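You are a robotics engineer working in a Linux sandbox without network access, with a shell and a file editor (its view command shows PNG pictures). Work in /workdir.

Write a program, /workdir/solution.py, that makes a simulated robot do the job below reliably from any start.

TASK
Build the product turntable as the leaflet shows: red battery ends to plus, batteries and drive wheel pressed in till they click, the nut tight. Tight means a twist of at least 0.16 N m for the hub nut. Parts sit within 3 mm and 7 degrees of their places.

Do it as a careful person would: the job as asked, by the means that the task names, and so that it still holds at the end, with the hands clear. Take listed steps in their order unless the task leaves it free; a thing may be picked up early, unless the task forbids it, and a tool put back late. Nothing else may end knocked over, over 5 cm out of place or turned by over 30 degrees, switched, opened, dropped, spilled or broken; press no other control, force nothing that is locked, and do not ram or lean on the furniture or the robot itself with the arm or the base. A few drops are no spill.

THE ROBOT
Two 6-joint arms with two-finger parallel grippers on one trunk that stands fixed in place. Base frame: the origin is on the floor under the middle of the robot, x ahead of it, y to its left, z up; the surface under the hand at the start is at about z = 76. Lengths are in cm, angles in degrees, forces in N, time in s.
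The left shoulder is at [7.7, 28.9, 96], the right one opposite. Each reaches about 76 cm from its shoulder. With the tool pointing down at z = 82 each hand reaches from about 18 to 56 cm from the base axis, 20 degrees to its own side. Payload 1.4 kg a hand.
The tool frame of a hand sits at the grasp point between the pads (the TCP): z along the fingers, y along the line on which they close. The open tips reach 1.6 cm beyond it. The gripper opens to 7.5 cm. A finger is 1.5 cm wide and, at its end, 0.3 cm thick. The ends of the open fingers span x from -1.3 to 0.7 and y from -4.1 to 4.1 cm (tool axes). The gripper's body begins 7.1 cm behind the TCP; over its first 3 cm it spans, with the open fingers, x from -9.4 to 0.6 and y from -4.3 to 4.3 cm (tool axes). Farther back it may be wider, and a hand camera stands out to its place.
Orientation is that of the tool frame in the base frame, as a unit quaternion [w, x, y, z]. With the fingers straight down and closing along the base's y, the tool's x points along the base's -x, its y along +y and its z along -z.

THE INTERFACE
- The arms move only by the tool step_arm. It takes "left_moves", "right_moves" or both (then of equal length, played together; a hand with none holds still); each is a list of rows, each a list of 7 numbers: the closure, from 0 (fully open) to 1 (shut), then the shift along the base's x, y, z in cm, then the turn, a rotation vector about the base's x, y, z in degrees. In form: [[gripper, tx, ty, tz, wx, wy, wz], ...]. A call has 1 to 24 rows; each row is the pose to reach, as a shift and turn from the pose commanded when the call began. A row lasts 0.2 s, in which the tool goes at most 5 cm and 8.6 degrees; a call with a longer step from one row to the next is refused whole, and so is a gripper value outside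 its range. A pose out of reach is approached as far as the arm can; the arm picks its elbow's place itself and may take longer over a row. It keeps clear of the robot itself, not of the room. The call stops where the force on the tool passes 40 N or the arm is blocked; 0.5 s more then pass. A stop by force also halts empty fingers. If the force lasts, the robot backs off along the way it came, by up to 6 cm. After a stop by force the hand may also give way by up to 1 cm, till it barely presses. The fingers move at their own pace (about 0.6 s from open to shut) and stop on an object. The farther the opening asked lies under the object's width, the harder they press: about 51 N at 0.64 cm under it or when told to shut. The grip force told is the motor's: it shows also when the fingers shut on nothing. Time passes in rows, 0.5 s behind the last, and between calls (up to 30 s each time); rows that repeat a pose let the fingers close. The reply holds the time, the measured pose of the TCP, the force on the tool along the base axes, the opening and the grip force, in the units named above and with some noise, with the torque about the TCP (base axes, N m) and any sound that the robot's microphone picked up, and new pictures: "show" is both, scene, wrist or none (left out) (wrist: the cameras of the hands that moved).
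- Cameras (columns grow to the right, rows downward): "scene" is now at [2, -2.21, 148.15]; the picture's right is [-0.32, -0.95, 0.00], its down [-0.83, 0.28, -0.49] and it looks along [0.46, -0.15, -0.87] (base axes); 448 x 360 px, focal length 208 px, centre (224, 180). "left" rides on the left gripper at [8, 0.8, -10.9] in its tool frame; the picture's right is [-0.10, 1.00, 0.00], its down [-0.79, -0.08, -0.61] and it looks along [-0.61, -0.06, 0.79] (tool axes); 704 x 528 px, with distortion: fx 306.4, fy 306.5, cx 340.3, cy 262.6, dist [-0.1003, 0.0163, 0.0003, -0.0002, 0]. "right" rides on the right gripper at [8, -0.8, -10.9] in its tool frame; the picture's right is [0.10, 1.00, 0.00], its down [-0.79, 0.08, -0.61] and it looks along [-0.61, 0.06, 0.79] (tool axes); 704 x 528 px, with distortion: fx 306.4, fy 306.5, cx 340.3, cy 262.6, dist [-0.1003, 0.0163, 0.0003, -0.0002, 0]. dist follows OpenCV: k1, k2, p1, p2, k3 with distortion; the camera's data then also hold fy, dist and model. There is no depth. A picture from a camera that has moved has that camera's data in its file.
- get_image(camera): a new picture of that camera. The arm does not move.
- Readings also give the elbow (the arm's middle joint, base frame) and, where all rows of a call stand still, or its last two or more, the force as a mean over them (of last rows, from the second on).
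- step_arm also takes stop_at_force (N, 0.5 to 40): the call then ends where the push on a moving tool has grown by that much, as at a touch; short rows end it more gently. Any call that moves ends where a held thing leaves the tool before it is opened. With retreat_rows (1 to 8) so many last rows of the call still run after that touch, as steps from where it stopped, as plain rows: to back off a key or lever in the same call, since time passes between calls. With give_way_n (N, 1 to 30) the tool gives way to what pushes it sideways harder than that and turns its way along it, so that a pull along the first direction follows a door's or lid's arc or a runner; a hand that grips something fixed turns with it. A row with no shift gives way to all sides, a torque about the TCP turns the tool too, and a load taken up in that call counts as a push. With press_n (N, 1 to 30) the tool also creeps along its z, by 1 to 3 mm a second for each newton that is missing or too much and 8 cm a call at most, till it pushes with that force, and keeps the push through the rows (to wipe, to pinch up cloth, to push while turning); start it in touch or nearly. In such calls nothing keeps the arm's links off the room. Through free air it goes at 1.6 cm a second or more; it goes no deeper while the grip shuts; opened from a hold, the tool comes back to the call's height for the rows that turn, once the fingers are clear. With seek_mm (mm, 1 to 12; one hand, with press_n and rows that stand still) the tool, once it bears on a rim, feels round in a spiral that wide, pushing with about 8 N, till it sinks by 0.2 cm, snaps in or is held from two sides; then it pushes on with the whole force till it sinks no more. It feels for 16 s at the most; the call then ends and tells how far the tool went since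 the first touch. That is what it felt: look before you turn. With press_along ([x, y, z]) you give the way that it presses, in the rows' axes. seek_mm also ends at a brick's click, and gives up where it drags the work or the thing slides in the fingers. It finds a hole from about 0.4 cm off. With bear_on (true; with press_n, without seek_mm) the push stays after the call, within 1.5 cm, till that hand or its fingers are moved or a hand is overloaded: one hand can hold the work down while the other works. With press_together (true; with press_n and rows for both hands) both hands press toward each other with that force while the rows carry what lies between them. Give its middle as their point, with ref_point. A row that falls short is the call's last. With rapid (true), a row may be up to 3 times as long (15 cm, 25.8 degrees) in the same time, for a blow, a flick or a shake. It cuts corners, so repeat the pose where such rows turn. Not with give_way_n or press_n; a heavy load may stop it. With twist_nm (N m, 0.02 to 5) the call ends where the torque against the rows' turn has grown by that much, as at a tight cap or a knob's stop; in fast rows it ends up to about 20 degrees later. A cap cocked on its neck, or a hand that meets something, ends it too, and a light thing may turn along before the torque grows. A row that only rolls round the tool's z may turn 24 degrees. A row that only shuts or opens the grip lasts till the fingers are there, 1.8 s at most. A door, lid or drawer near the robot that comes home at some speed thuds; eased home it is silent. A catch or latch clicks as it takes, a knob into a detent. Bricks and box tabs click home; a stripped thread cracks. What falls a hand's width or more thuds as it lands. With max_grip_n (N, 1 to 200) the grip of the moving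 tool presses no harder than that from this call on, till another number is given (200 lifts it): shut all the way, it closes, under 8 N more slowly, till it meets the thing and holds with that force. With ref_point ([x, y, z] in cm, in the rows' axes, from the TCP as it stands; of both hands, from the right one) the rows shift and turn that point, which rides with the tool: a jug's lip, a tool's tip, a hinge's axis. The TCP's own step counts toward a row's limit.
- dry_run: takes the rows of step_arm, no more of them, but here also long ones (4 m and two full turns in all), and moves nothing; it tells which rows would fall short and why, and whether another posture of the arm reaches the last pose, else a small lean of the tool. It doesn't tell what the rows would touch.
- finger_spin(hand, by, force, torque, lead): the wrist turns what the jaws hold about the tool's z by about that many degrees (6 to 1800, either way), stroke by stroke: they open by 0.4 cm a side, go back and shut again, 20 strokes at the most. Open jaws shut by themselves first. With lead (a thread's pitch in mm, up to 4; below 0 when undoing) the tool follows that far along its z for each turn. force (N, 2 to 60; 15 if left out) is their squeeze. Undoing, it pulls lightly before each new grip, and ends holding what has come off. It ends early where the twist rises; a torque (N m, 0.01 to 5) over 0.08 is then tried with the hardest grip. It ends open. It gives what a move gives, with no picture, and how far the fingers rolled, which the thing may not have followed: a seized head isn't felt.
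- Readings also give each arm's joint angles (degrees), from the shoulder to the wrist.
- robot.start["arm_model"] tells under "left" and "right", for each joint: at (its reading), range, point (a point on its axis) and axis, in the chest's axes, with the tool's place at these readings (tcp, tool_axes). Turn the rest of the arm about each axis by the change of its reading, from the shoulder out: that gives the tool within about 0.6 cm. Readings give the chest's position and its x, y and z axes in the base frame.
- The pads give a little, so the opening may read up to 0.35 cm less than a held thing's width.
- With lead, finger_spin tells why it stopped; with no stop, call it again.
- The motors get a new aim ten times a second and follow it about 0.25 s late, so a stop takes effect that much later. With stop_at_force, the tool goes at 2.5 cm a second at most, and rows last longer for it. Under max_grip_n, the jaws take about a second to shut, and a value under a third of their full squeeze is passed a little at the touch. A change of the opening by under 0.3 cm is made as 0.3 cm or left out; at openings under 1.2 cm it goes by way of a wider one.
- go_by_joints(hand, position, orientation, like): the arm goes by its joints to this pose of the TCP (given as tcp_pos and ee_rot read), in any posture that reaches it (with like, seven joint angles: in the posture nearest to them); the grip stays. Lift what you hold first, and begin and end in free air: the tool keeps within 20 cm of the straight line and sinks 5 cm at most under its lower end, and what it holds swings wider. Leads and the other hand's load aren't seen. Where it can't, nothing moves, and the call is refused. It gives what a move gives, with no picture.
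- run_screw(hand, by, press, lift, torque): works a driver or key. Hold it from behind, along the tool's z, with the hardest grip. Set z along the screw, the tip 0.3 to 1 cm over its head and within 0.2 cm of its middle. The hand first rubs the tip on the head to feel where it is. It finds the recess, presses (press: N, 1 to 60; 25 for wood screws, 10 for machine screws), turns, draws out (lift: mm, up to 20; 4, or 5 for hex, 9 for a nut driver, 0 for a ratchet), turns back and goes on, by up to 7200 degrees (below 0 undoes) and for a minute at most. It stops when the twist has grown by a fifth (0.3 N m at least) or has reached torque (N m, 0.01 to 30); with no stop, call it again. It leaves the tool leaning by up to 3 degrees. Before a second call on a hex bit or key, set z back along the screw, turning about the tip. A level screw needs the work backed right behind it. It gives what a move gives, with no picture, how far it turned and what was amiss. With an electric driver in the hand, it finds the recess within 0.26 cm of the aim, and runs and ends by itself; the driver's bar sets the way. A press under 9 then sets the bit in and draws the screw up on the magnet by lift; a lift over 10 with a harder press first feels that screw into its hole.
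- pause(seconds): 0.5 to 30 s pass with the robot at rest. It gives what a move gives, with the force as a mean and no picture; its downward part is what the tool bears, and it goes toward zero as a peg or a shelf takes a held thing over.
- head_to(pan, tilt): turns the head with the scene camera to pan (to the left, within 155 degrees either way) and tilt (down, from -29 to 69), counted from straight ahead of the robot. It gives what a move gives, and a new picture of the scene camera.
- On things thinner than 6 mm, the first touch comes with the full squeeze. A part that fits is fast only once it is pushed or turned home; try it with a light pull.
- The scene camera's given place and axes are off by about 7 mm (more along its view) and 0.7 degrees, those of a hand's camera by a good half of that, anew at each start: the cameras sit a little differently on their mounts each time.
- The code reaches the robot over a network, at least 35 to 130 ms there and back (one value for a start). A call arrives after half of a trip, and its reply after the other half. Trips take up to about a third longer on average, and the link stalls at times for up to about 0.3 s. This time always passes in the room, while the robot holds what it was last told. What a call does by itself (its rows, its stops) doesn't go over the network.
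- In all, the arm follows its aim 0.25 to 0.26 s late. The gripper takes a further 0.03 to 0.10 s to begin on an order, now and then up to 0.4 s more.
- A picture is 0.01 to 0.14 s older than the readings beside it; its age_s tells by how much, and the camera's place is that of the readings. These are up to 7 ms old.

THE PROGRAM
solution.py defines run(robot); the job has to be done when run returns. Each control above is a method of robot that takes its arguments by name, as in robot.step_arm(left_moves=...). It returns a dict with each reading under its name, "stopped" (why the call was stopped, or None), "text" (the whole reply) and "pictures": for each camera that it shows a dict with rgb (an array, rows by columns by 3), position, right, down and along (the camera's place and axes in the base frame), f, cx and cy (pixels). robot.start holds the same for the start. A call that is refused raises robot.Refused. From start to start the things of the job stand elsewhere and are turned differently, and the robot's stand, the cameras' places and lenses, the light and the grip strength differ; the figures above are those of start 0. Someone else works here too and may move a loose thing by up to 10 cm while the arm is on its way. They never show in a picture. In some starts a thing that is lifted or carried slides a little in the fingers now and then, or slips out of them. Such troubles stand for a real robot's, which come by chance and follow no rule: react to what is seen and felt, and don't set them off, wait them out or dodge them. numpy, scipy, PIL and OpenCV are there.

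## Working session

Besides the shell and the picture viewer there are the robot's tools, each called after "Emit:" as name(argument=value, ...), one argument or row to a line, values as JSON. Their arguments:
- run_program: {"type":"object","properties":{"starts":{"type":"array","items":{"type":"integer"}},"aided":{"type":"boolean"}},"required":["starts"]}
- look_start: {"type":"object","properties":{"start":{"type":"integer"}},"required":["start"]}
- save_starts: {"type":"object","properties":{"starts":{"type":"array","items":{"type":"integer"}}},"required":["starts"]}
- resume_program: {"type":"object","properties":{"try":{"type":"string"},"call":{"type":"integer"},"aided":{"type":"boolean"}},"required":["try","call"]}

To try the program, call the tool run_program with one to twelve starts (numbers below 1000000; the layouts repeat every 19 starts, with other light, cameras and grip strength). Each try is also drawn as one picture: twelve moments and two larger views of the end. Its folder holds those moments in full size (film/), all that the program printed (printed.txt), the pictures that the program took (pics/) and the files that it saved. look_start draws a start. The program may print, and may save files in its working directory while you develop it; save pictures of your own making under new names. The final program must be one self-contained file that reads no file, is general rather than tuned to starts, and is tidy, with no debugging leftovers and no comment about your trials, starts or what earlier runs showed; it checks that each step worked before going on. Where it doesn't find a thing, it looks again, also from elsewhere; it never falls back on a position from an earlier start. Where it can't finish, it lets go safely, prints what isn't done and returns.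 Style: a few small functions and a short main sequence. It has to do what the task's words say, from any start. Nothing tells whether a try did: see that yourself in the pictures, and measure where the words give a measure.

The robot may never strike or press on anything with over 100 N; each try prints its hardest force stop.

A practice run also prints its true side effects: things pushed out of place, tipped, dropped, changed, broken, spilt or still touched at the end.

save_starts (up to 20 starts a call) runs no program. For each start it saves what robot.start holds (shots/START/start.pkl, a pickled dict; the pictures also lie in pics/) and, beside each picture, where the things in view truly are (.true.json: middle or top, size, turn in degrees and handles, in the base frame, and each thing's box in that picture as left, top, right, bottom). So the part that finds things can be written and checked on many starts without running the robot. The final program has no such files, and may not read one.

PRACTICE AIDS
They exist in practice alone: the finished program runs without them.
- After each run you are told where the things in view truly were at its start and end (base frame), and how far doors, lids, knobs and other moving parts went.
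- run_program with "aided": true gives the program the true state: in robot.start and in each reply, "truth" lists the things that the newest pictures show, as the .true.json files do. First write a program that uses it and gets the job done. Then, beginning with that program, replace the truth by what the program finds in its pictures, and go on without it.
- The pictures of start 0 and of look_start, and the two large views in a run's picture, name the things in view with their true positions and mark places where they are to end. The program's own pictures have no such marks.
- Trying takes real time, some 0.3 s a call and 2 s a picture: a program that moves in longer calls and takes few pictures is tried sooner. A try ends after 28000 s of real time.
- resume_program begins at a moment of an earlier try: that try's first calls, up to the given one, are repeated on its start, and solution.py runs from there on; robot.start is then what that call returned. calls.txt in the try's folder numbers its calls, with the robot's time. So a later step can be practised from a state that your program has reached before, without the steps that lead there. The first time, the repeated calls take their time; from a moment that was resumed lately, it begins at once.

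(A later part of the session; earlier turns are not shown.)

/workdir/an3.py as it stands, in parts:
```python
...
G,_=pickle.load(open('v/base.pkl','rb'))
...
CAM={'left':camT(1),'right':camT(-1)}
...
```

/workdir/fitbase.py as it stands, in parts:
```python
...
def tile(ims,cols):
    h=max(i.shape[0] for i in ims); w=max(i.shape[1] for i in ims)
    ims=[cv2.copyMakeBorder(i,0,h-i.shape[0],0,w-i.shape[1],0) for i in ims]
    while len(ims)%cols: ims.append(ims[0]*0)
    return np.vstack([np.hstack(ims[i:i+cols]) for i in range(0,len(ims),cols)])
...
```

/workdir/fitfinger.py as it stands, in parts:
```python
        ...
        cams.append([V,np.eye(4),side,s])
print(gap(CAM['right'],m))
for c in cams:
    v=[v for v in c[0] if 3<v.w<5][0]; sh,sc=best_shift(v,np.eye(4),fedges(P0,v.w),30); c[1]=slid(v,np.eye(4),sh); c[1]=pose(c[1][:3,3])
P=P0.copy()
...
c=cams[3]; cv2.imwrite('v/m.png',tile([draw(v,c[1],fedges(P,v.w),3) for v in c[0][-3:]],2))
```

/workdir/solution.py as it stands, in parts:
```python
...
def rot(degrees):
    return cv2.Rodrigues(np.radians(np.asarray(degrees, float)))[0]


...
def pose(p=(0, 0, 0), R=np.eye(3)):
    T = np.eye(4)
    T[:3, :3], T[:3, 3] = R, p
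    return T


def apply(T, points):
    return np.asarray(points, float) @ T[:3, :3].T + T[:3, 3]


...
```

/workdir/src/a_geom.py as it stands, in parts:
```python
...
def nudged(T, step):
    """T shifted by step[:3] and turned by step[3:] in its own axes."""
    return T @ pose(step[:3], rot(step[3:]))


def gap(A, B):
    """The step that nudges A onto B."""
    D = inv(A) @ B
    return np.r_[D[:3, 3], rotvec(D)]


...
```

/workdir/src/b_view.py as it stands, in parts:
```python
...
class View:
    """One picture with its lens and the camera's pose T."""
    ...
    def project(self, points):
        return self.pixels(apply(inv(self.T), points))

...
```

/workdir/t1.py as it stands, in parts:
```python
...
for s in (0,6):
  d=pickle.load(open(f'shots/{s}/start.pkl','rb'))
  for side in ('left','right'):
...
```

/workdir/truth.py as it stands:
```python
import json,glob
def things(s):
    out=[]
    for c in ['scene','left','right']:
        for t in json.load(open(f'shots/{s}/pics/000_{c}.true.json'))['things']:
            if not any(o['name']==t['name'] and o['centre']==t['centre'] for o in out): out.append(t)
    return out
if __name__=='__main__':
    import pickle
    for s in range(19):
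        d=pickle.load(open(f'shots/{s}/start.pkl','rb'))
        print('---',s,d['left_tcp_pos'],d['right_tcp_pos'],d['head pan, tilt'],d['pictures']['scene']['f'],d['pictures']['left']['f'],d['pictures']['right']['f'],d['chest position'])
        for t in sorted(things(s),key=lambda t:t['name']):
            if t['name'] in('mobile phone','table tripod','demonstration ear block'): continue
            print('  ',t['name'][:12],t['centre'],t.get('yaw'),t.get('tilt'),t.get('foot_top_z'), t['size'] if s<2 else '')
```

View /workdir/v/m.png

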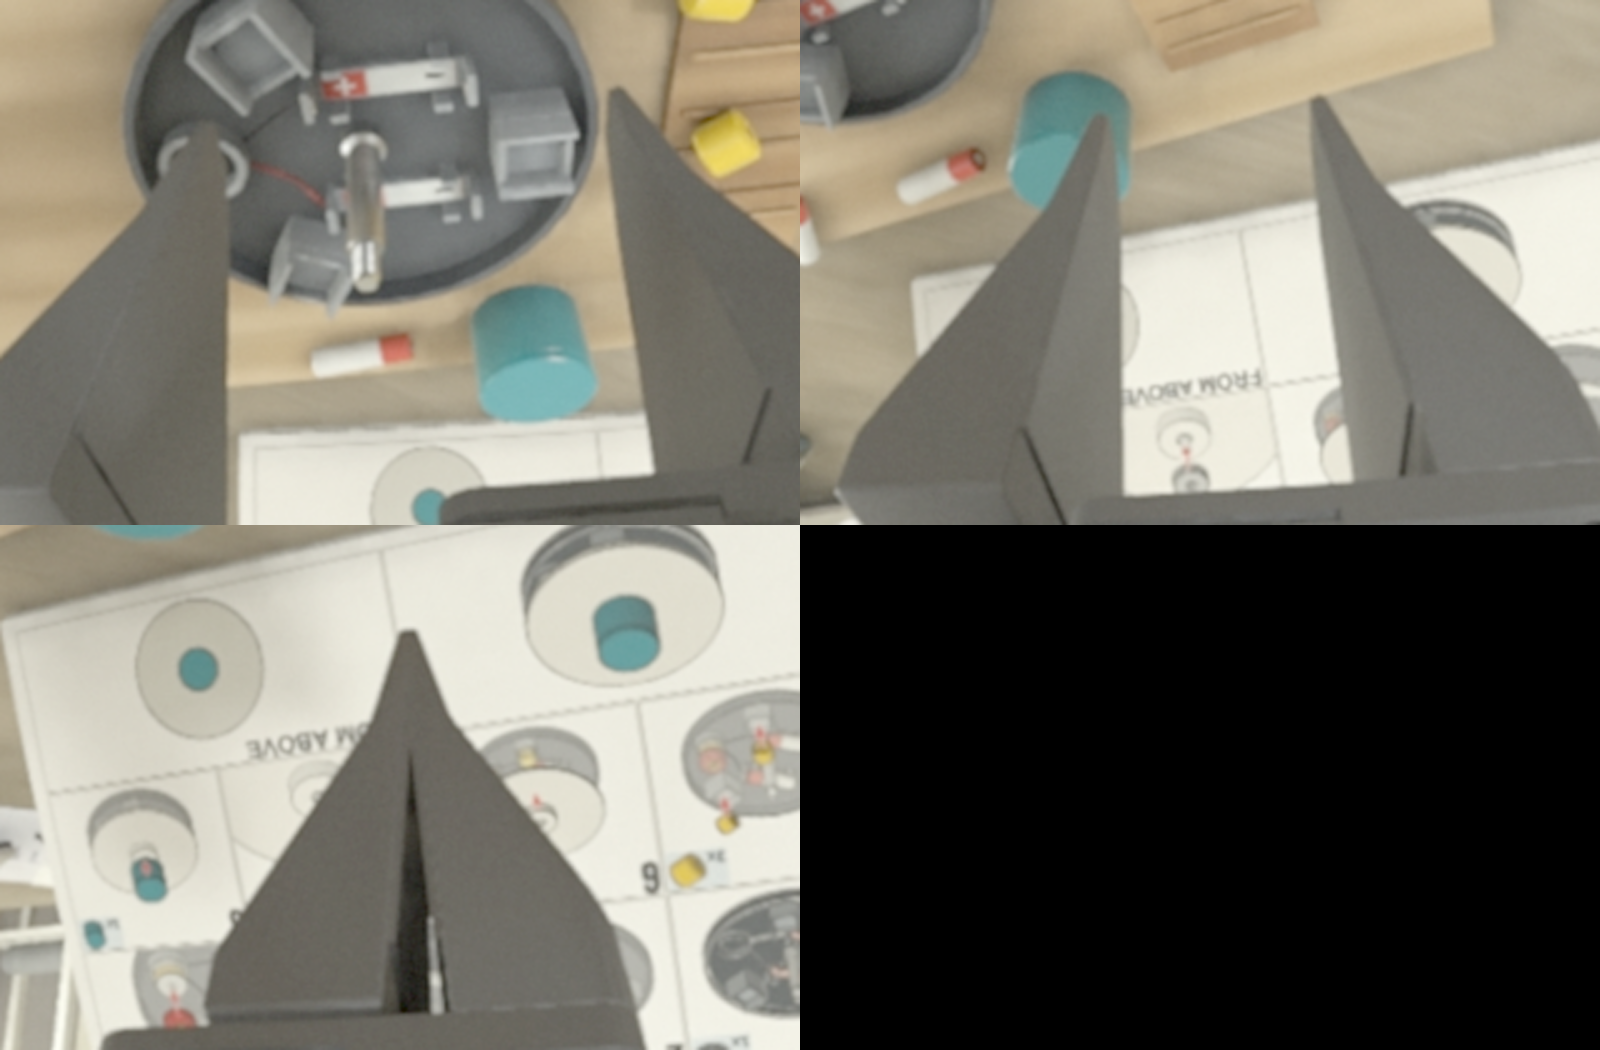

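```bash
cd /workdir && python - <<'EOF'
import re
s=open('fitfinger.py').read()
s=s.replace("cams=[]\n","""cams=[]
for side in CAM:
    ms=[gap(CAM[side],inv(d['T'])@View(d['pic']).T) for d in (pickle.load(open(f,'rb')) for f in glob.glob(f'runs/008_start*/{side}_b[0-3].pkl'))]
    CAM[side]=nudged(CAM[side],np.mean(ms,0)); print(np.std(ms,0),CAM[side][:3,3],CAM[side][:3,:3].round(4).tolist())
""")
s=s.replace("v=[v for v in c[0] if 3<v.w<5][0];","v=([v for v in c[0] if 3<v.w<5]+c[0])[0];").replace("print(gap(CAM['right'],m))\n","")
open('fitfinger.py','w').write(s)
EOF
time python fitfinger.py
```

```text
[0.04 0.03 0.03 0.07 0.1  0.06] [  8.01   0.77 -10.91] [[-0.0967, -0.7872, -0.6091], [0.9953, -0.0762, -0.0596], [0.0005, -0.612, 0.7909]]
[0.1  0.07 0.06 0.05 0.06 0.08] [  8.    -0.77 -10.85] [[0.0976, -0.7874, -0.6087], [0.9952, 0.0769, 0.06], [-0.0004, -0.6117, 0.7911]]
8 0.8307181007464455 [ 0.76  0.75  0.69  0.63  0.54  0.61  0.66  0.22  0.37  0.55  0.64  0.86  1.27  1.69 -0.31 -0.91 -1.91 -2.9  -3.9  -0.03 -0.04 -0.02  0.05  0.1 ]
6 0.5006903105996903 [ 0.75  0.74  0.7   0.65  0.59  0.64  0.66  0.21  0.36  0.54  0.66  0.9   1.29  1.69 -0.31 -0.91 -1.91 -2.9  -3.9  -0.03 -0.04 -0.02  0.06  0.11]
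4 0.20683628808339868 [ 0.85  0.83  0.85  0.85  0.85  0.85  0.85  0.15  0.31  0.46  0.53  0.69  1.12  1.54 -0.61 -1.3  -2.08 -3.19 -4.18 -0.02 -0.01  0.    0.09  0.13]
3 0.13476756437829607 [ 0.83  0.86  0.85  0.85  0.88  0.88  0.88  0.17  0.28  0.45  0.53  0.66  1.09  1.51 -0.62 -1.29 -2.08 -3.19 -4.2  -0.01 -0.    0.01  0.09  0.15]
2 0.12734790533769166 [ 0.83  0.86  0.85  0.84  0.88  0.88  0.87  0.17  0.28  0.45  0.54  0.66  1.09  1.51 -0.62 -1.29 -2.08 -3.19 -4.2  -0.01 -0.    0.01  0.1   0.15]
2 0.10951462443540048 [ 0.68  0.72  0.71  0.7   0.73  0.73  0.73  0.18  0.28  0.44  0.53  0.65  1.08  1.5  -0.81 -1.44 -2.27 -3.34 -4.43 -0.    0.    0.02  0.1   0.17]
16 left [-0.15  0.21  0.51 -0.17  0.53 -0.07]
16 right [ 0.43 -0.23  0.56 -0.09 -0.47  0.04]
0 left [-0.3  -0.29  0.41  0.49  0.52  0.24]
0 right [0.4  0.15 0.58 0.24 0.16 0.37]
1 left [ 0.14 -0.4   0.08  0.18  0.64 -0.2 ]
1 right [ 0.16 -0.05  0.15  0.07 -0.41 -0.11]
3 left [ 0.19 -0.12  0.41 -0.14  0.61  0.  ]
3 right [ 0.31  0.28 -0.18  0.37 -0.3   0.12]
10 left [-0.26  0.02 -0.35  0.03  0.47  0.03]
10 right [ 0.21 -0.42  0.55 -0.03 -0.21 -0.28]
12 left [-0.03 -0.27 -0.58 -0.43  0.55 -0.48]
12 right [ 0.15 -0.03 -0.06  0.01 -0.03  0.06]
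real	0m23.184s
user	0m26.191s
sys	0m0.411s
```

```bash
cd /workdir
cat > t2.py <<'EOF'
exec(open('an3.py').read().split("if __name__=='__main__':")[0])
ims=[]
for n,name in (('mot','motor'),('nut','hub nut'),('whl','drive wheel')):
  for i in range(4):
    try: d=pickle.load(open(f'runs/005_start16/{n}{i}.pkl','rb'))
    except: continue
    v=View(d['pictures']['left']); t=[t for t in d['truth'] if t['name']==name][0]
    u,w=v.project(np.array(t['centre'])).astype(int)
    im=v.rgb[max(w-50,0):w+50,max(u-50,0):u+50,::-1]
    ims.append(cv2.resize(im,None,fx=3.5,fy=3.5,interpolation=cv2.INTER_CUBIC))
    if i==0: print(t)
cv2.imwrite('v/m.png',tile(ims,4))
EOF
python t2.py
```

```text
Traceback (most recent call last):
  File "/workdir/t2.py", line 7, in <module>
    v=View(d['pictures']['left']); t=[t for t in d['truth'] if t['name']==name][0]
                                                 ~^^^^^^^^^
KeyError: 'truth'
```

```bash
cd /workdir && sed -i "s/t=\[t for t in d\['truth'\] if t\['name'\]==name\]\[0\]/t=[t for t in things(16) if t['name']==name][0]/; 1a from truth import things" t2.py && python t2.py && python -c "
from truth import things
for t in things(16): print({k:v for k,v in t.items() if k!='box'})"
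```

```text
{'name': 'motor', 'centre': [50.9, 24.5, 78.4], 'size': [2.5, 2.5, 3.3], 'yaw': -101.0, 'tilt': 0, 'foot_top_z': [76.8, 80.1], 'box': [154, 149, 162, 157]}
{'name': 'hub nut', 'centre': [42.7, 26.7, 77.5], 'size': [3.0, 2.9, 1.5], 'yaw': -174.0, 'tilt': 0, 'foot_top_z': [76.8, 78.3], 'box': [145, 168, 154, 176]}
{'name': 'drive wheel', 'centre': [35.4, 25.8, 77.3], 'size': [2.7, 2.7, 1.1], 'yaw': -91.0, 'tilt': 0, 'foot_top_z': [76.8, 77.9], 'box': [146, 186, 154, 194]}
{'name': 'turntable base', 'centre': [34.5, 2.7, 80.7], 'size': [17.0, 17.0, 7.9], 'yaw': -91.0, 'tilt': 0, 'foot_top_z': [76.8, 84.7]}
{'name': 'roller', 'centre': [48.4, 19.2, 77.8], 'size': [1.8, 2.0, 2.0], 'yaw': -179.0, 'tilt': 0, 'foot_top_z': [76.8, 78.8]}
{'name': 'roller', 'centre': [29.5, 12.0, 77.7], 'size': [1.8, 2.0, 2.0], 'yaw': -93.0, 'tilt': 90, 'foot_top_z': [76.8, 78.6]}
{'name': 'roller', 'centre': [36.1, 15.0, 78.5], 'size': [1.8, 2.0, 2.0], 'yaw': 136.0, 'tilt': 31, 'foot_top_z': [77.0, 80.0]}
{'name': 'motor', 'centre': [50.9, 24.5, 78.4], 'size': [2.5, 2.5, 3.3], 'yaw': -101.0, 'tilt': 0, 'foot_top_z': [76.8, 80.1]}
{'name': 'platter', 'centre': [39.5, -24.4, 78.2], 'size': [17.0, 17.0, 2.9], 'yaw': 114.0, 'tilt': 0, 'foot_top_z': [76.8, 79.7]}
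{'name': 'plinth', 'centre': [47.2, -2.4, 78.9], 'size': [5.4, 5.4, 4.3], 'yaw': -179.0, 'tilt': 0, 'foot_top_z': [76.8, 81.1]}
{'name': 'battery', 'centre': [47.1, 4.4, 77.5], 'size': [5.0, 1.4, 1.4], 'yaw': -163.0, 'tilt': 0, 'foot_top_z': [76.8, 78.2]}
{'name': 'battery', 'centre': [22.4, 28.2, 77.5], 'size': [5.0, 1.4, 1.4], 'yaw': -170.0, 'tilt': 0, 'foot_top_z': [76.8, 78.2]}
{'name': 'drive wheel', 'centre': [35.4, 25.8, 77.3], 'size': [2.7, 2.7, 1.1], 'yaw': -91.0, 'tilt': 0, 'foot_top_z': [76.8, 77.9]}
{'name': 'hub nut', 'centre': [42.7, 26.7, 77.5], 'size': [3.0, 2.9, 1.5], 'yaw': -174.0, 'tilt': 0, 'foot_top_z': [76.8, 78.3]}
{'name': 'birch work board', 'centre': [36.5, 0.4, 76.4], 'size': [56.0, 29.0, 0.8], 'yaw': -91.0, 'tilt': 0, 'foot_top_z': [76.0, 76.8]}
{'name': 'ribbed parts board', 'centre': [35.8, 17.7, 77.2], 'size': [7.0, 22.0, 0.8], 'yaw': -91.0, 'tilt': 0, 'foot_top_z': [76.8, 77.6]}
{'name': 'demonstration ear block', 'centre': [51.5, 53.4, 78.1], 'size': [7.6, 11.2, 4.2], 'yaw': -90.0, 'tilt': 0, 'foot_top_z': [76.0, 80.2]}
{'name': 'turntable leaflet', 'centre': [69.2, 16.1, 89.3], 'size': [42.0, 19.3, 26.5], 'yaw': -79.0, 'tilt': 0, 'foot_top_z': [76.0, 102.5]}
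```

View /workdir/v/m.png

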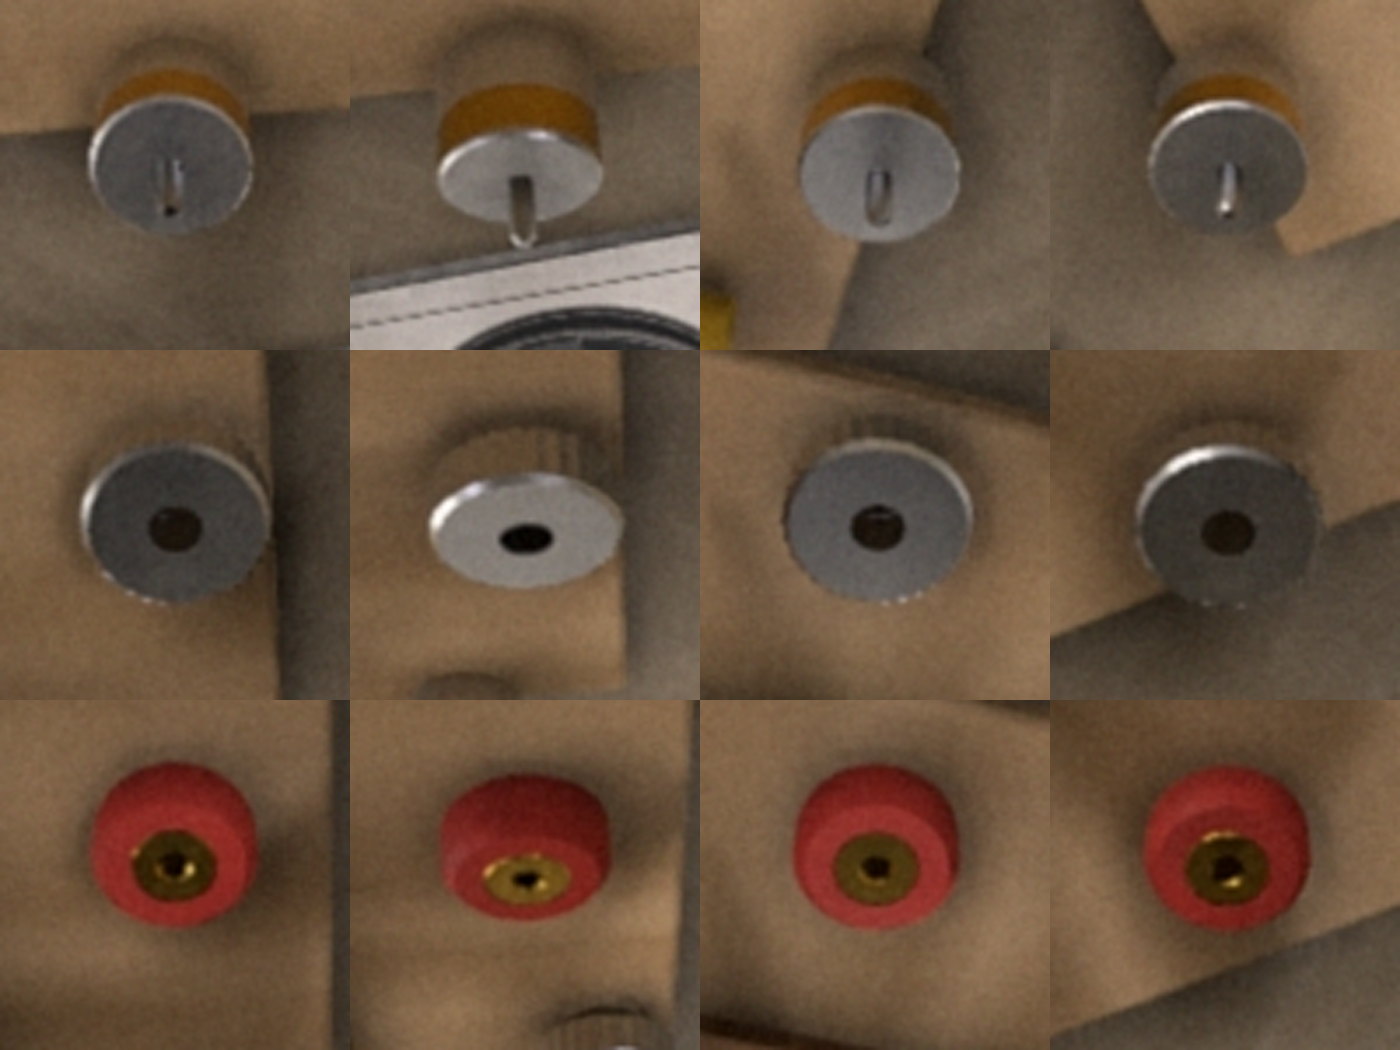

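```bash
cd /workdir && cat > t3.py <<'EOF'
exec(open('an3.py').read().split("if __name__=='__main__':")[0])
import json
ims=[]
for s in range(19):
    st=pickle.load(open(f'shots/{s}/start.pkl','rb'))
    im=st['pictures']['left']['rgb'][20:330,100:620,::-1]
    ims.append(cv2.resize(im,None,fx=.72,fy=.72,interpolation=cv2.INTER_AREA).copy()); cv2.putText(ims[-1],str(s),(5,20),0,.7,(0,255,255),2)
cv2.imwrite('v/m.png',tile(ims,4))
EOF
python t3.py
```

```text
(no output)
```

View /workdir/v/m.png

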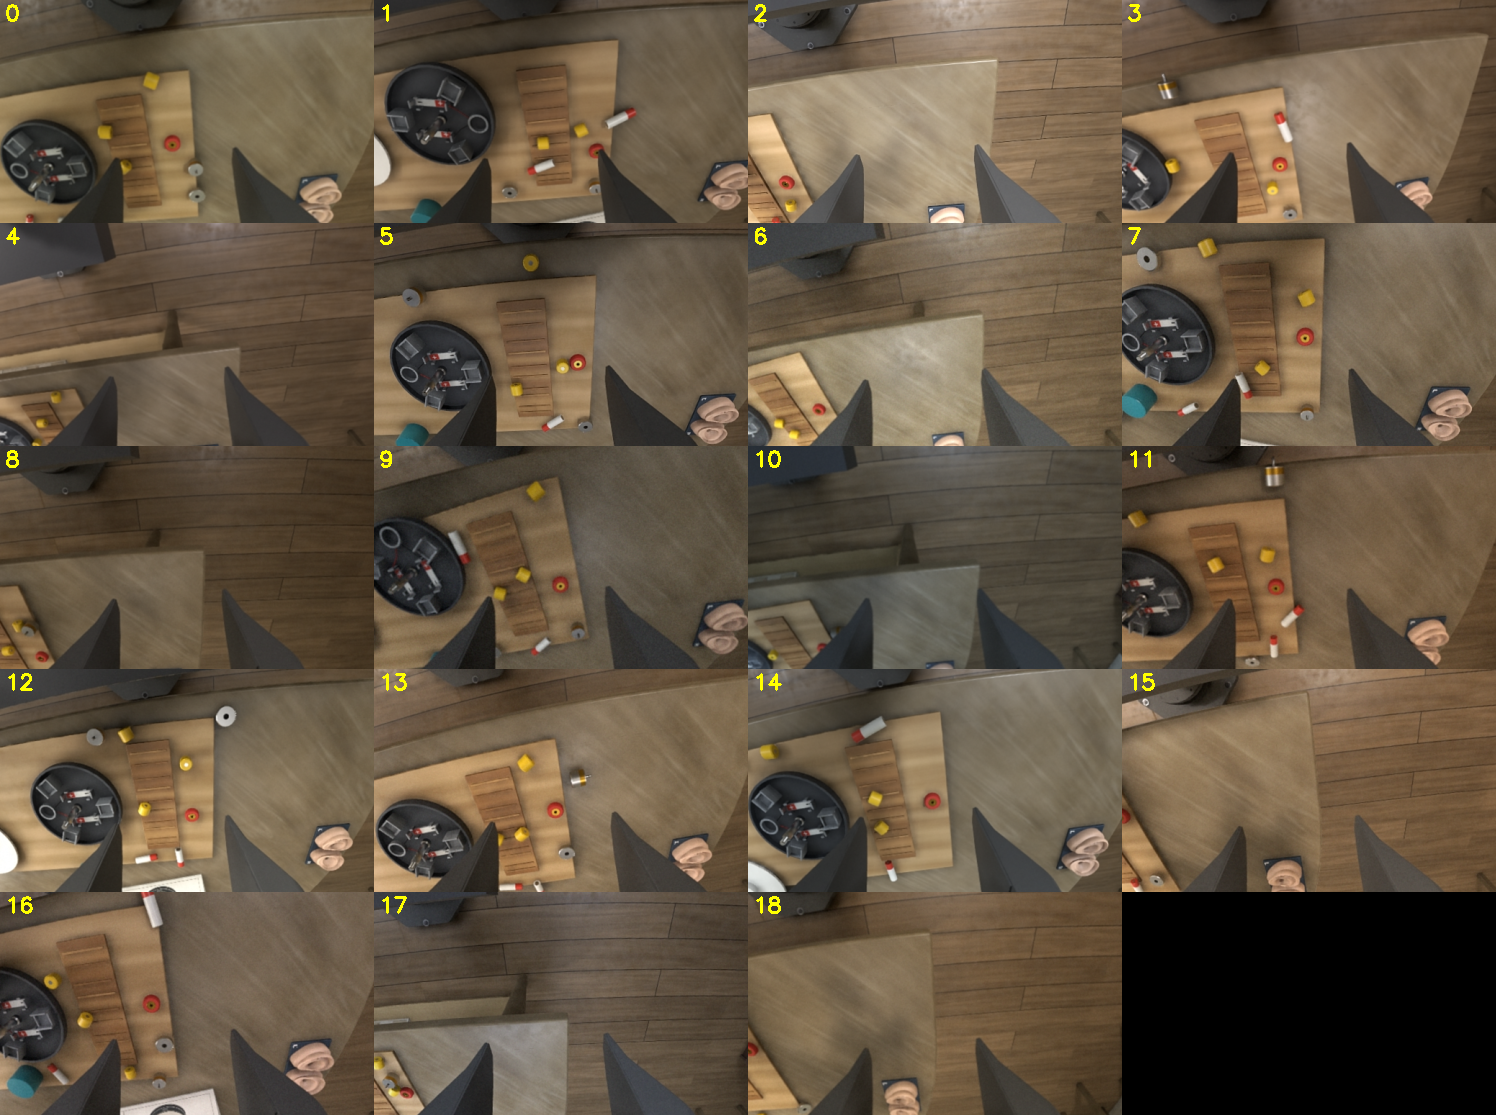

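```bash
cd /workdir && cat > t2.py <<'EOF'
exec(open('an3.py').read().split("if __name__=='__main__':")[0])
R={}
for f in glob.glob('runs/008_start*/*_[bs][0-9].pkl'):
    d=pickle.load(open(f,'rb'))
    for t in d['truth'] or []:
        if 'box' not in t: continue
        b=t['box']; 
        if isinstance(b,dict): b=b.get(d['side'])
        if b is None: continue
        u,v=(b[0]+b[2])//2,(b[1]+b[3])//2
        if 40<v<210 and 150<u<550: R.setdefault(t['name']+(' L' if t['name']=='motor' and t['tilt']>45 else ''),[]).append((norm(d['pic']['position']-t['centre']),f,u,v,max(b[2]-b[0],b[3]-b[1])))
print({k:len(v) for k,v in R.items()}, t)
ims=[]
for k,n in (('roller',10),('battery',5),('motor L',3),('plinth',2),('platter',5)):
    for dist,f,u,v,s in sorted(R.get(k,[]))[:n]:
        h=int(s*.6)+4 if k!='platter' else 40
        im=pickle.load(open(f,'rb'))['pic']['rgb'][max(v-h,0):v+h,u-h:u+h,::-1]
        ims.append(cv2.resize(im,(270,270),interpolation=cv2.INTER_CUBIC))
cv2.imwrite('v/m.png',tile(ims,5))
EOF
python t2.py
```

```text
{} {'name': 'mobile phone', 'centre': [50.3, -70.5, 108.4], 'size': [13.8, 6.7, 0.8], 'yaw': -112.0, 'tilt': 90, 'foot_top_z': [104.6, 112.1]}Traceback (most recent call last):
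  File "/workdir/t2.py", line 19, in <module>
    cv2.imwrite('v/m.png',tile(ims,5))
                          ~~~~^^^^^^^
  File "<string>", line 56, in tile
ValueError: max() iterable argument is empty
```

```bash
cd /workdir && cat > t2.py <<'EOF'
exec(open('an3.py').read().split("if __name__=='__main__':")[0])
R={}
out=pickle.load(open('v/cal.pkl','rb'))
for (s,side),(B,L) in out.items():
  for e in L:
    f=e['name']; d=pickle.load(open(f,'rb')); vw=View(d['pic']); vw.T=B@inv(e['rel'])
    for t in d['truth'] or []:
        u,v=vw.project(np.array(t['centre'])).astype(int); dist=norm(vw.T[:3,3]-t['centre'])
        if 40<v<215 and 150<u<550: R.setdefault(t['name']+(' L' if t['name']=='motor' and t['tilt']>45 else ''),[]).append((dist,f,u,v,max(t['size'])*320/dist))
print({k:len(v) for k,v in R.items()})
ims=[]
for k,n in (('roller',10),('battery',5),('motor L',3),('plinth',2),('platter',5)):
    for dist,f,u,v,s in sorted(R.get(k,[]))[:n]:
        h=int(s*.7)+6 if k!='platter' else 40
        im=pickle.load(open(f,'rb'))['pic']['rgb'][max(v-h,0):v+h,u-h:u+h,::-1]
        ims.append(cv2.resize(im,(270,270),interpolation=cv2.INTER_CUBIC))
cv2.imwrite('v/m.png',tile(ims,5))
EOF
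python t2.py
```

```text
{'roller': 90, 'ribbed parts board': 37, 'battery': 31, 'plinth': 13, 'drive wheel': 16, 'turntable base': 10, 'motor': 17, 'hub nut': 13, 'birch work board': 25, 'platter': 8, 'motor L': 6}
```

View /workdir/v/m.png

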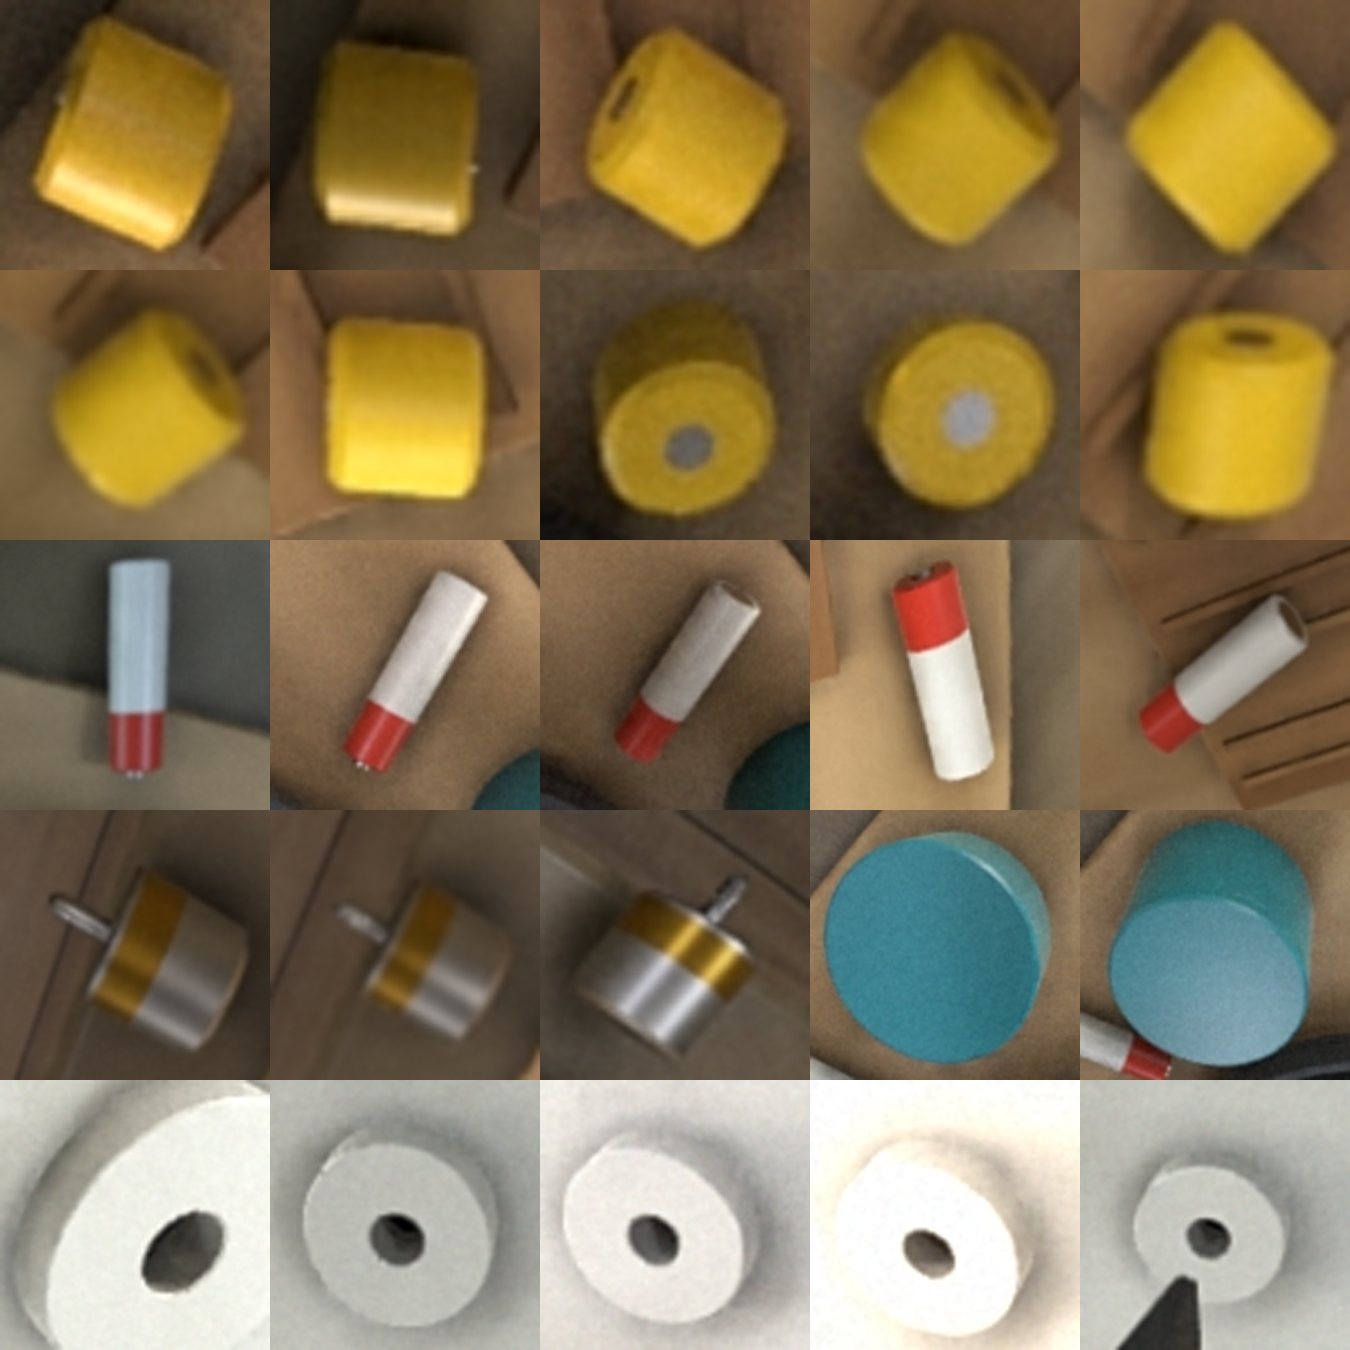

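```bash
cd /workdir && sed -n '/^def run/,$p' runs/007_start16/solution.py | head -60; grep -n "dither" -A12 runs/006_start16/solution.py | head -40; cat > t3.py <<'EOF'
exec(open('an3.py').read().split("if __name__=='__main__':")[0])
for s in (16,0,1):
  for side in CAM:
    st=pickle.load(open(f'shots/{s}/start.pkl','rb')); q=st[side+'_ee_rot']; T=pose(st[side+'_tcp_pos'],Rotation.from_quat([*q[1:],q[0]]).as_matrix())
    ms=[gap(CAM[side],inv(d['T'])@View(d['pic']).T) for d in (pickle.load(open(f,'rb')) for f in glob.glob(f'runs/008_start{s}/{side}_*.pkl'))]
    print(s,side,gap(CAM[side],inv(T)@View(st['pictures'][side]).T),np.mean(ms,0),np.std(ms,0))
np.set_printoptions(precision=6); print(st['pictures']['left']['position'],st['pictures']['left']['right'],st['left_tcp_pos'],st['left_ee_rot'])
from truth import things
for s in range(19):
    th=things(s); lf=[t for t in th if 'leaflet' in t['name']]
    if not lf: print(s,'none'); continue
    lf=lf[0]; T=inv(pose(lf['centre'],rot(Z*lf['yaw'])))
    d=[(round(float(norm(np.maximum(abs(apply(T,t['centre'])[:2])-np.array(lf['size'][:2])/2,0))),1),t['name'][:5]) for t in th if t['name'] in('motor','hub nut','roller','plinth','battery','drive wheel','platter')]
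    print(s,lf['centre'],lf['yaw'],sorted(d)[:2])
EOF
python t3.py
```

```text
def run(robot):
    np.set_printoptions(suppress=True,precision=2,linewidth=170)
    L,Rr=Arm(robot,'left'),Arm(robot,'right')
    K=Kin(robot.start,'left')
    Rr.move([25,-35,99])
    rng=np.random.default_rng(0)
    def path(qs):
        rows=[]
        for q in qs:
            p,R=K.fk(q); rows.append([0,*(p-L.cp),*vr(R@L.cR.T)])
        o=L.rows(rows); L.cp,L.cR=p,R
        return np.array(o['left_joint angles'])[Kin.IDX]
    D=np.array([.35,.9,.7,.6,.6,.5])
    for ci,(p0,R0) in enumerate((([35,6,87],down(-30,0)),([48,5,88],down(-30,-20)),([30,8,87],down(-90,-10)))):
        p0=np.array(p0,float)
        q0,m=K.ik(p0,R0,[0,20,80,50,90,0]); q1,_=K.ik(p0-[0,0,1],R0,q0); print('dq down',q1-q0)
        s=np.where(q1-q0>0,1,-1)
        L.move(p0,R0)
        for t in range(2):
            qt=q0+rng.normal(size=6)*.7; pt,Rt=K.fk(qt)
            for name,prof in (('dither',[2,-1.8,1.6,-1.4,1.2,-1,.8,-.6,.4,-.2,0]),('dither2',[2,2,-1.7,-1.7,1.4,1.4,-1.1,-1.1,.8,.8,-.5,-.5,.2,0])):
                qm=path([qt+a*D*s for a in prof]); print(ci,name,(L.p-pt)*10,qm-qt)
            for name,prof in (('slow',[-2,-4,-4,-3,-2,-1,0]),('fast',[-3,-4,-4,-2,0])):
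                b=D*s*.6
                for it in range(4):
                    qm=path([qt+b+a*D*s for a in prof]); 
                    qe,_=K.ik(L.p,K.fk(qm)[1],qm)
                    print(ci,name,(L.p-pt)*10,qm-qt,b*s)
                    b=b-(qe-qt)*.8
                    if name=='fast' and ci!=1 and t==0: pickle.dump((L.last,L.snap('x')['pictures']),open(f'rep{ci}_{it}.pkl','wb'))
            for k in range(3):
                qq,_=K.ik(pt-[0,0,.4*(k+1)],Rt,qt); path([qq+b]); print('   down',(L.p-pt)*10)
16 left [-0.04  0.02 -0.01 -0.17  0.09 -0.21] [-0.02  0.02  0.02 -0.1   0.15 -0.21] [0.05 0.02 0.02 0.03 0.06 0.04]
16 right [ 0.08  0.05  0.15 -0.11 -0.03  0.08] [-0.02  0.01  0.08 -0.05  0.02 -0.02] [0.11 0.05 0.06 0.06 0.05 0.1 ]
0 left [ 0.01 -0.01 -0.05  0.11  0.05 -0.12] [-0.01 -0.01 -0.06  0.01  0.03 -0.17] [0.03 0.01 0.02 0.02 0.05 0.05]
0 right [-0.01 -0.12 -0.03  0.01 -0.08  0.08] [ 0.04 -0.09 -0.03 -0.06 -0.07  0.14] [0.08 0.05 0.04 0.09 0.05 0.05]
1 left [-0.01 -0.06 -0.05 -0.11 -0.   -0.17] [-0.04 -0.02 -0.04 -0.07  0.05 -0.16] [0.04 0.04 0.03 0.05 0.05 0.04]
1 right [-0.12 -0.09 -0.   -0.1  -0.16  0.07] [-0.03 -0.1  -0.02 -0.04 -0.03  0.08] [0.1  0.05 0.04 0.04 0.03 0.06]
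[ 18.17   8.66 109.77] [0.1033 0.9947 0.0003] [26.4, 7.81, 98.98] [0.007, 0.003, 1.0, 0.0]
0 none
1 none
2 none
3 none
4 none
5 [72.0, -13.8, 89.3] -82.0 [(9.3, 'batte'), (10.5, 'hub n')]
6 none
7 [72.0, 2.3, 89.3] -104.0 [(7.3, 'batte'), (11.7, 'plint')]
8 none
9 none
10 none
11 none
12 [69.3, -5.9, 89.3] -83.0 [(7.8, 'batte'), (8.7, 'plint')]
13 none
14 none
15 [66.2, -14.8, 89.3] -86.0 [(5.9, 'plint'), (6.7, 'batte')]
16 [69.2, 16.1, 89.3] -79.0 [(6.7, 'motor'), (10.2, 'rolle')]
17 none
18 none
```

```bash
cd /workdir && cat > t3.py <<'EOF'
exec(open('an3.py').read().split("if __name__=='__main__':")[0])
for s,side in ((16,'right'),(1,'right')):
  for f in sorted(glob.glob(f'runs/008_start{s}/{side}_*.pkl')):
    d=pickle.load(open(f,'rb')); C=View(d['pic']).T; N=d['T']@CAM[side]
    print(f[-6:-4],d['q'].round(),gap(N,C),(C-N)[:3,3],d['pic']['age_s'])
EOF
python t3.py; sed -i 's/d\[.m.\]=inv(d\[.T.\])@d\[.cam.\]/d["m"]=CAM[side]/; s/^print(np.array.*//; s/^print(st.*//' an4.py; python an4.py | cut -c1-20,75-
```

```text
b0 [48. 30. 82. 68. 90. -0.] [-0.05  0.08  0.12 -0.1   0.05 -0.03] [ 0.13  0.08 -0.05] 0.029
b1 [ 47.  -3. 128.  34.  90.  -1.] [-0.06  0.    0.14 -0.04 -0.08  0.04] [ 0.13  0.06 -0.07] 0.024
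b2 [ 41.  28.  86.  61.  84. -58.] [-0.14 -0.04  0.05  0.06  0.08 -0.02] [ 0.13  0.04 -0.06] 0.022
b3 [ 46.  39.  70.  70.  90. -92.] [-0.1  -0.11  0.02 -0.04  0.04  0.17] [ 0.12  0.04 -0.08] 0.034
b4 [  33.   47.   56.   80.   74. -106.] [-0.25  0.04 -0.09  0.07 -0.06 -0.26] [0.18 0.16 0.1 ] 0.049
b5 [56. 26. 90. 60. 96. 56.] [ 0.05  0.03  0.1  -0.07  0.06 -0.03] [ 0.09  0.06 -0.05] 0.045
b6 [52. 36. 76. 68. 90. 92.] [ 0.17 -0.01  0.06 -0.12 -0.02  0.08] [ 0.12  0.13 -0.05] 0.03
b7 [ 65.  42.  65.  78. 106. 107.] [ 0.12  0.    0.07 -0.11  0.08  0.02] [ 0.12  0.06 -0.05] 0.035
b8 [ 46.  -5. 113.  61.  90.  -2.] [-0.06  0.03  0.14  0.    0.03  0.01] [ 0.12  0.06 -0.07] 0.049
s0 [ 35.   8. 100.  72.  90.  20.] [ 0.05  0.08  0.12 -0.06  0.04 -0.09] [ 0.11  0.09 -0.04] 0.042
s1 [29. 12. 98. 56. 93. 14.] [ 0.01  0.01  0.13 -0.11  0.04 -0.13] [ 0.09  0.04 -0.07] 0.026
s2 [ 24.  16. 100.  35.  94.   8.] [ 0.09 -0.01  0.12 -0.07 -0.05 -0.01] [ 0.08  0.12 -0.06] 0.047
b0 [ 38.   6. 115.  60.  90.  -2.] [-0.06 -0.16 -0.04 -0.01  0.    0.04] [-0.06 -0.15 -0.07] 0.038
b2 [ 29.   5. 117.  55.  84. -61.] [ 0.1  -0.12 -0.02 -0.02 -0.    0.05] [-0.09 -0.11 -0.07] 0.017
b3 [ 36.  14. 108.  57.  90. -93.] [ 0.15 -0.09 -0.   -0.08 -0.06  0.17] [-0.05 -0.16 -0.06] 0.02
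b4 [  19.   21.   97.   67.   74. -112.] [ 0.16 -0.09  0.   -0.06 -0.03  0.11] [-0.08 -0.15 -0.09] 0.035
b5 [ 50.   3. 119.  55.  96.  59.] [-0.11 -0.09 -0.01 -0.1  -0.04  0.15] [-0.07 -0.1  -0.06] 0.018
b6 [ 44.  12. 111.  57.  90.  94.] [-0.11  0.01  0.07 -0.11 -0.07 -0.02] [-0.04 -0.12 -0.05] 0.031
b7 [ 62.  18. 102.  66. 106. 113.] [-0.12 -0.04  0.05 -0.08 -0.06  0.1 ] [-0.07 -0.1  -0.06] 0.046
b8 [ 34. -32. 130.  69.  89.  -5.] [-0.   -0.12 -0.09  0.   -0.06  0.14] [-0.1  -0.11 -0.04] 0.023
b9 [39. 24. 96. 71. 90. -1.] [-0.05 -0.14 -0.03  0.01  0.04  0.11] [-0.06 -0.13 -0.04] 0.026
s0 [ 12.  -2. 111.  71.  90.  -3.] [-0.08 -0.11 -0.04 -0.02 -0.04 -0.  ] [-0.07 -0.11 -0.03] 0.03
s1 [ 10.  -4. 114.  55.  89.  -4.] [-0.1  -0.15 -0.04 -0.04 -0.05  0.05] [-0.08 -0.14 -0.09] 0.032
s2 [  7.   1. 117.  33.  86.  -7.] [-0.1  -0.13 -0.07 -0.02  0.03  0.06] [-0.08 -0.14 -0.09] 0.045
off
16 left 13 q [-0.    -0. ] sag  rms [0.07 0.1  0.09 0.23 0.2  0.2 ]
16 right 12 q [-1.8 1 -0.1] sag  rms [0.07 0.12 0.06 0.26 0.24 0.2 ]
0 right 12 q [ 0.6 -  0.3] sag  rms [0.05 0.06 0.15 0.28 0.2  0.12]
1 left 10 q [ 0.5  1-0.2] sag  rms [0.09 0.09 0.09 0.26 0.17 0.19]
1 right 12 q [-1.5   -0.1] sag  rms [0.07 0.13 0.05 0.21 0.23 0.16]
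3 right 13 q [ 0.3 -  0.1] sag  rms [0.06 0.06 0.13 0.21 0.27 0.13]
10 left 6 q [ 1.  -0 0.1] sag  rms [0.06 0.16 0.26 0.39 0.56 0.32]
12 left 9 q [ 0.2  0-0.2] sag  rms [0.07 0.11 0.12 0.23 0.23 0.14]
12 right 13 q [-0.8 2  0.2] sag  rms [0.05 0.08 0.06 0.25 0.16 0.15]
off+sag
16 left 13 q [ 0.  -  0. ] sag [ 0.    0.04 -0.39  1.26  0.35  0.  ] rms [0.07 0.08 0.08 0.2  0.19 0.2 ]
16 right 12 q [-2.3   -0. ] sag [-0.   -0.14  0.24  0.57  0.05  0.  ] rms [0.2  0.12 0.04 0.14 0.32 0.2 ]
0 right 12 q [ 0.7 -  0.2] sag [-0.    0.16 -0.25  0.94  0.09 -0.  ] rms [0.05 0.08 0.06 0.37 0.26 0.12]
1 left 10 q [ 0.7 -1-0.1] sag [ 0.    0.13 -0.21  0.71  0.7   0.  ] rms [0.08 0.11 0.06 0.3  0.27 0.24]
1 right 12 q [-1.5   -0.1] sag [-0.   -0.01 -0.05  0.88  0.12  0.  ] rms [0.07 0.09 0.05 0.25 0.21 0.16]
3 right 13 q [ 0.3 -  0. ] sag [ 0.    0.14 -0.56  0.93  0.38 -0.  ] rms [0.08 0.05 0.04 0.21 0.29 0.13]
10 left 6 q [ 0.9 -5-0.1] sag [-0.    0.28 -0.13  0.31 -0.03 -0.  ] rms [0.08 0.18 0.08 0.44 0.39 0.33]
12 left 9 q [ 0.2  0-0.2] sag [ 0.   -0.01  0.13  0.23  0.56  0.  ] rms [0.08 0.1  0.11 0.2  0.21 0.14]
12 right 13 q [-0.8 2  0.1] sag [ 0.    0.04 -0.39  1.12  0.22 -0.  ] rms [0.04 0.06 0.05 0.24 0.16 0.16]
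```

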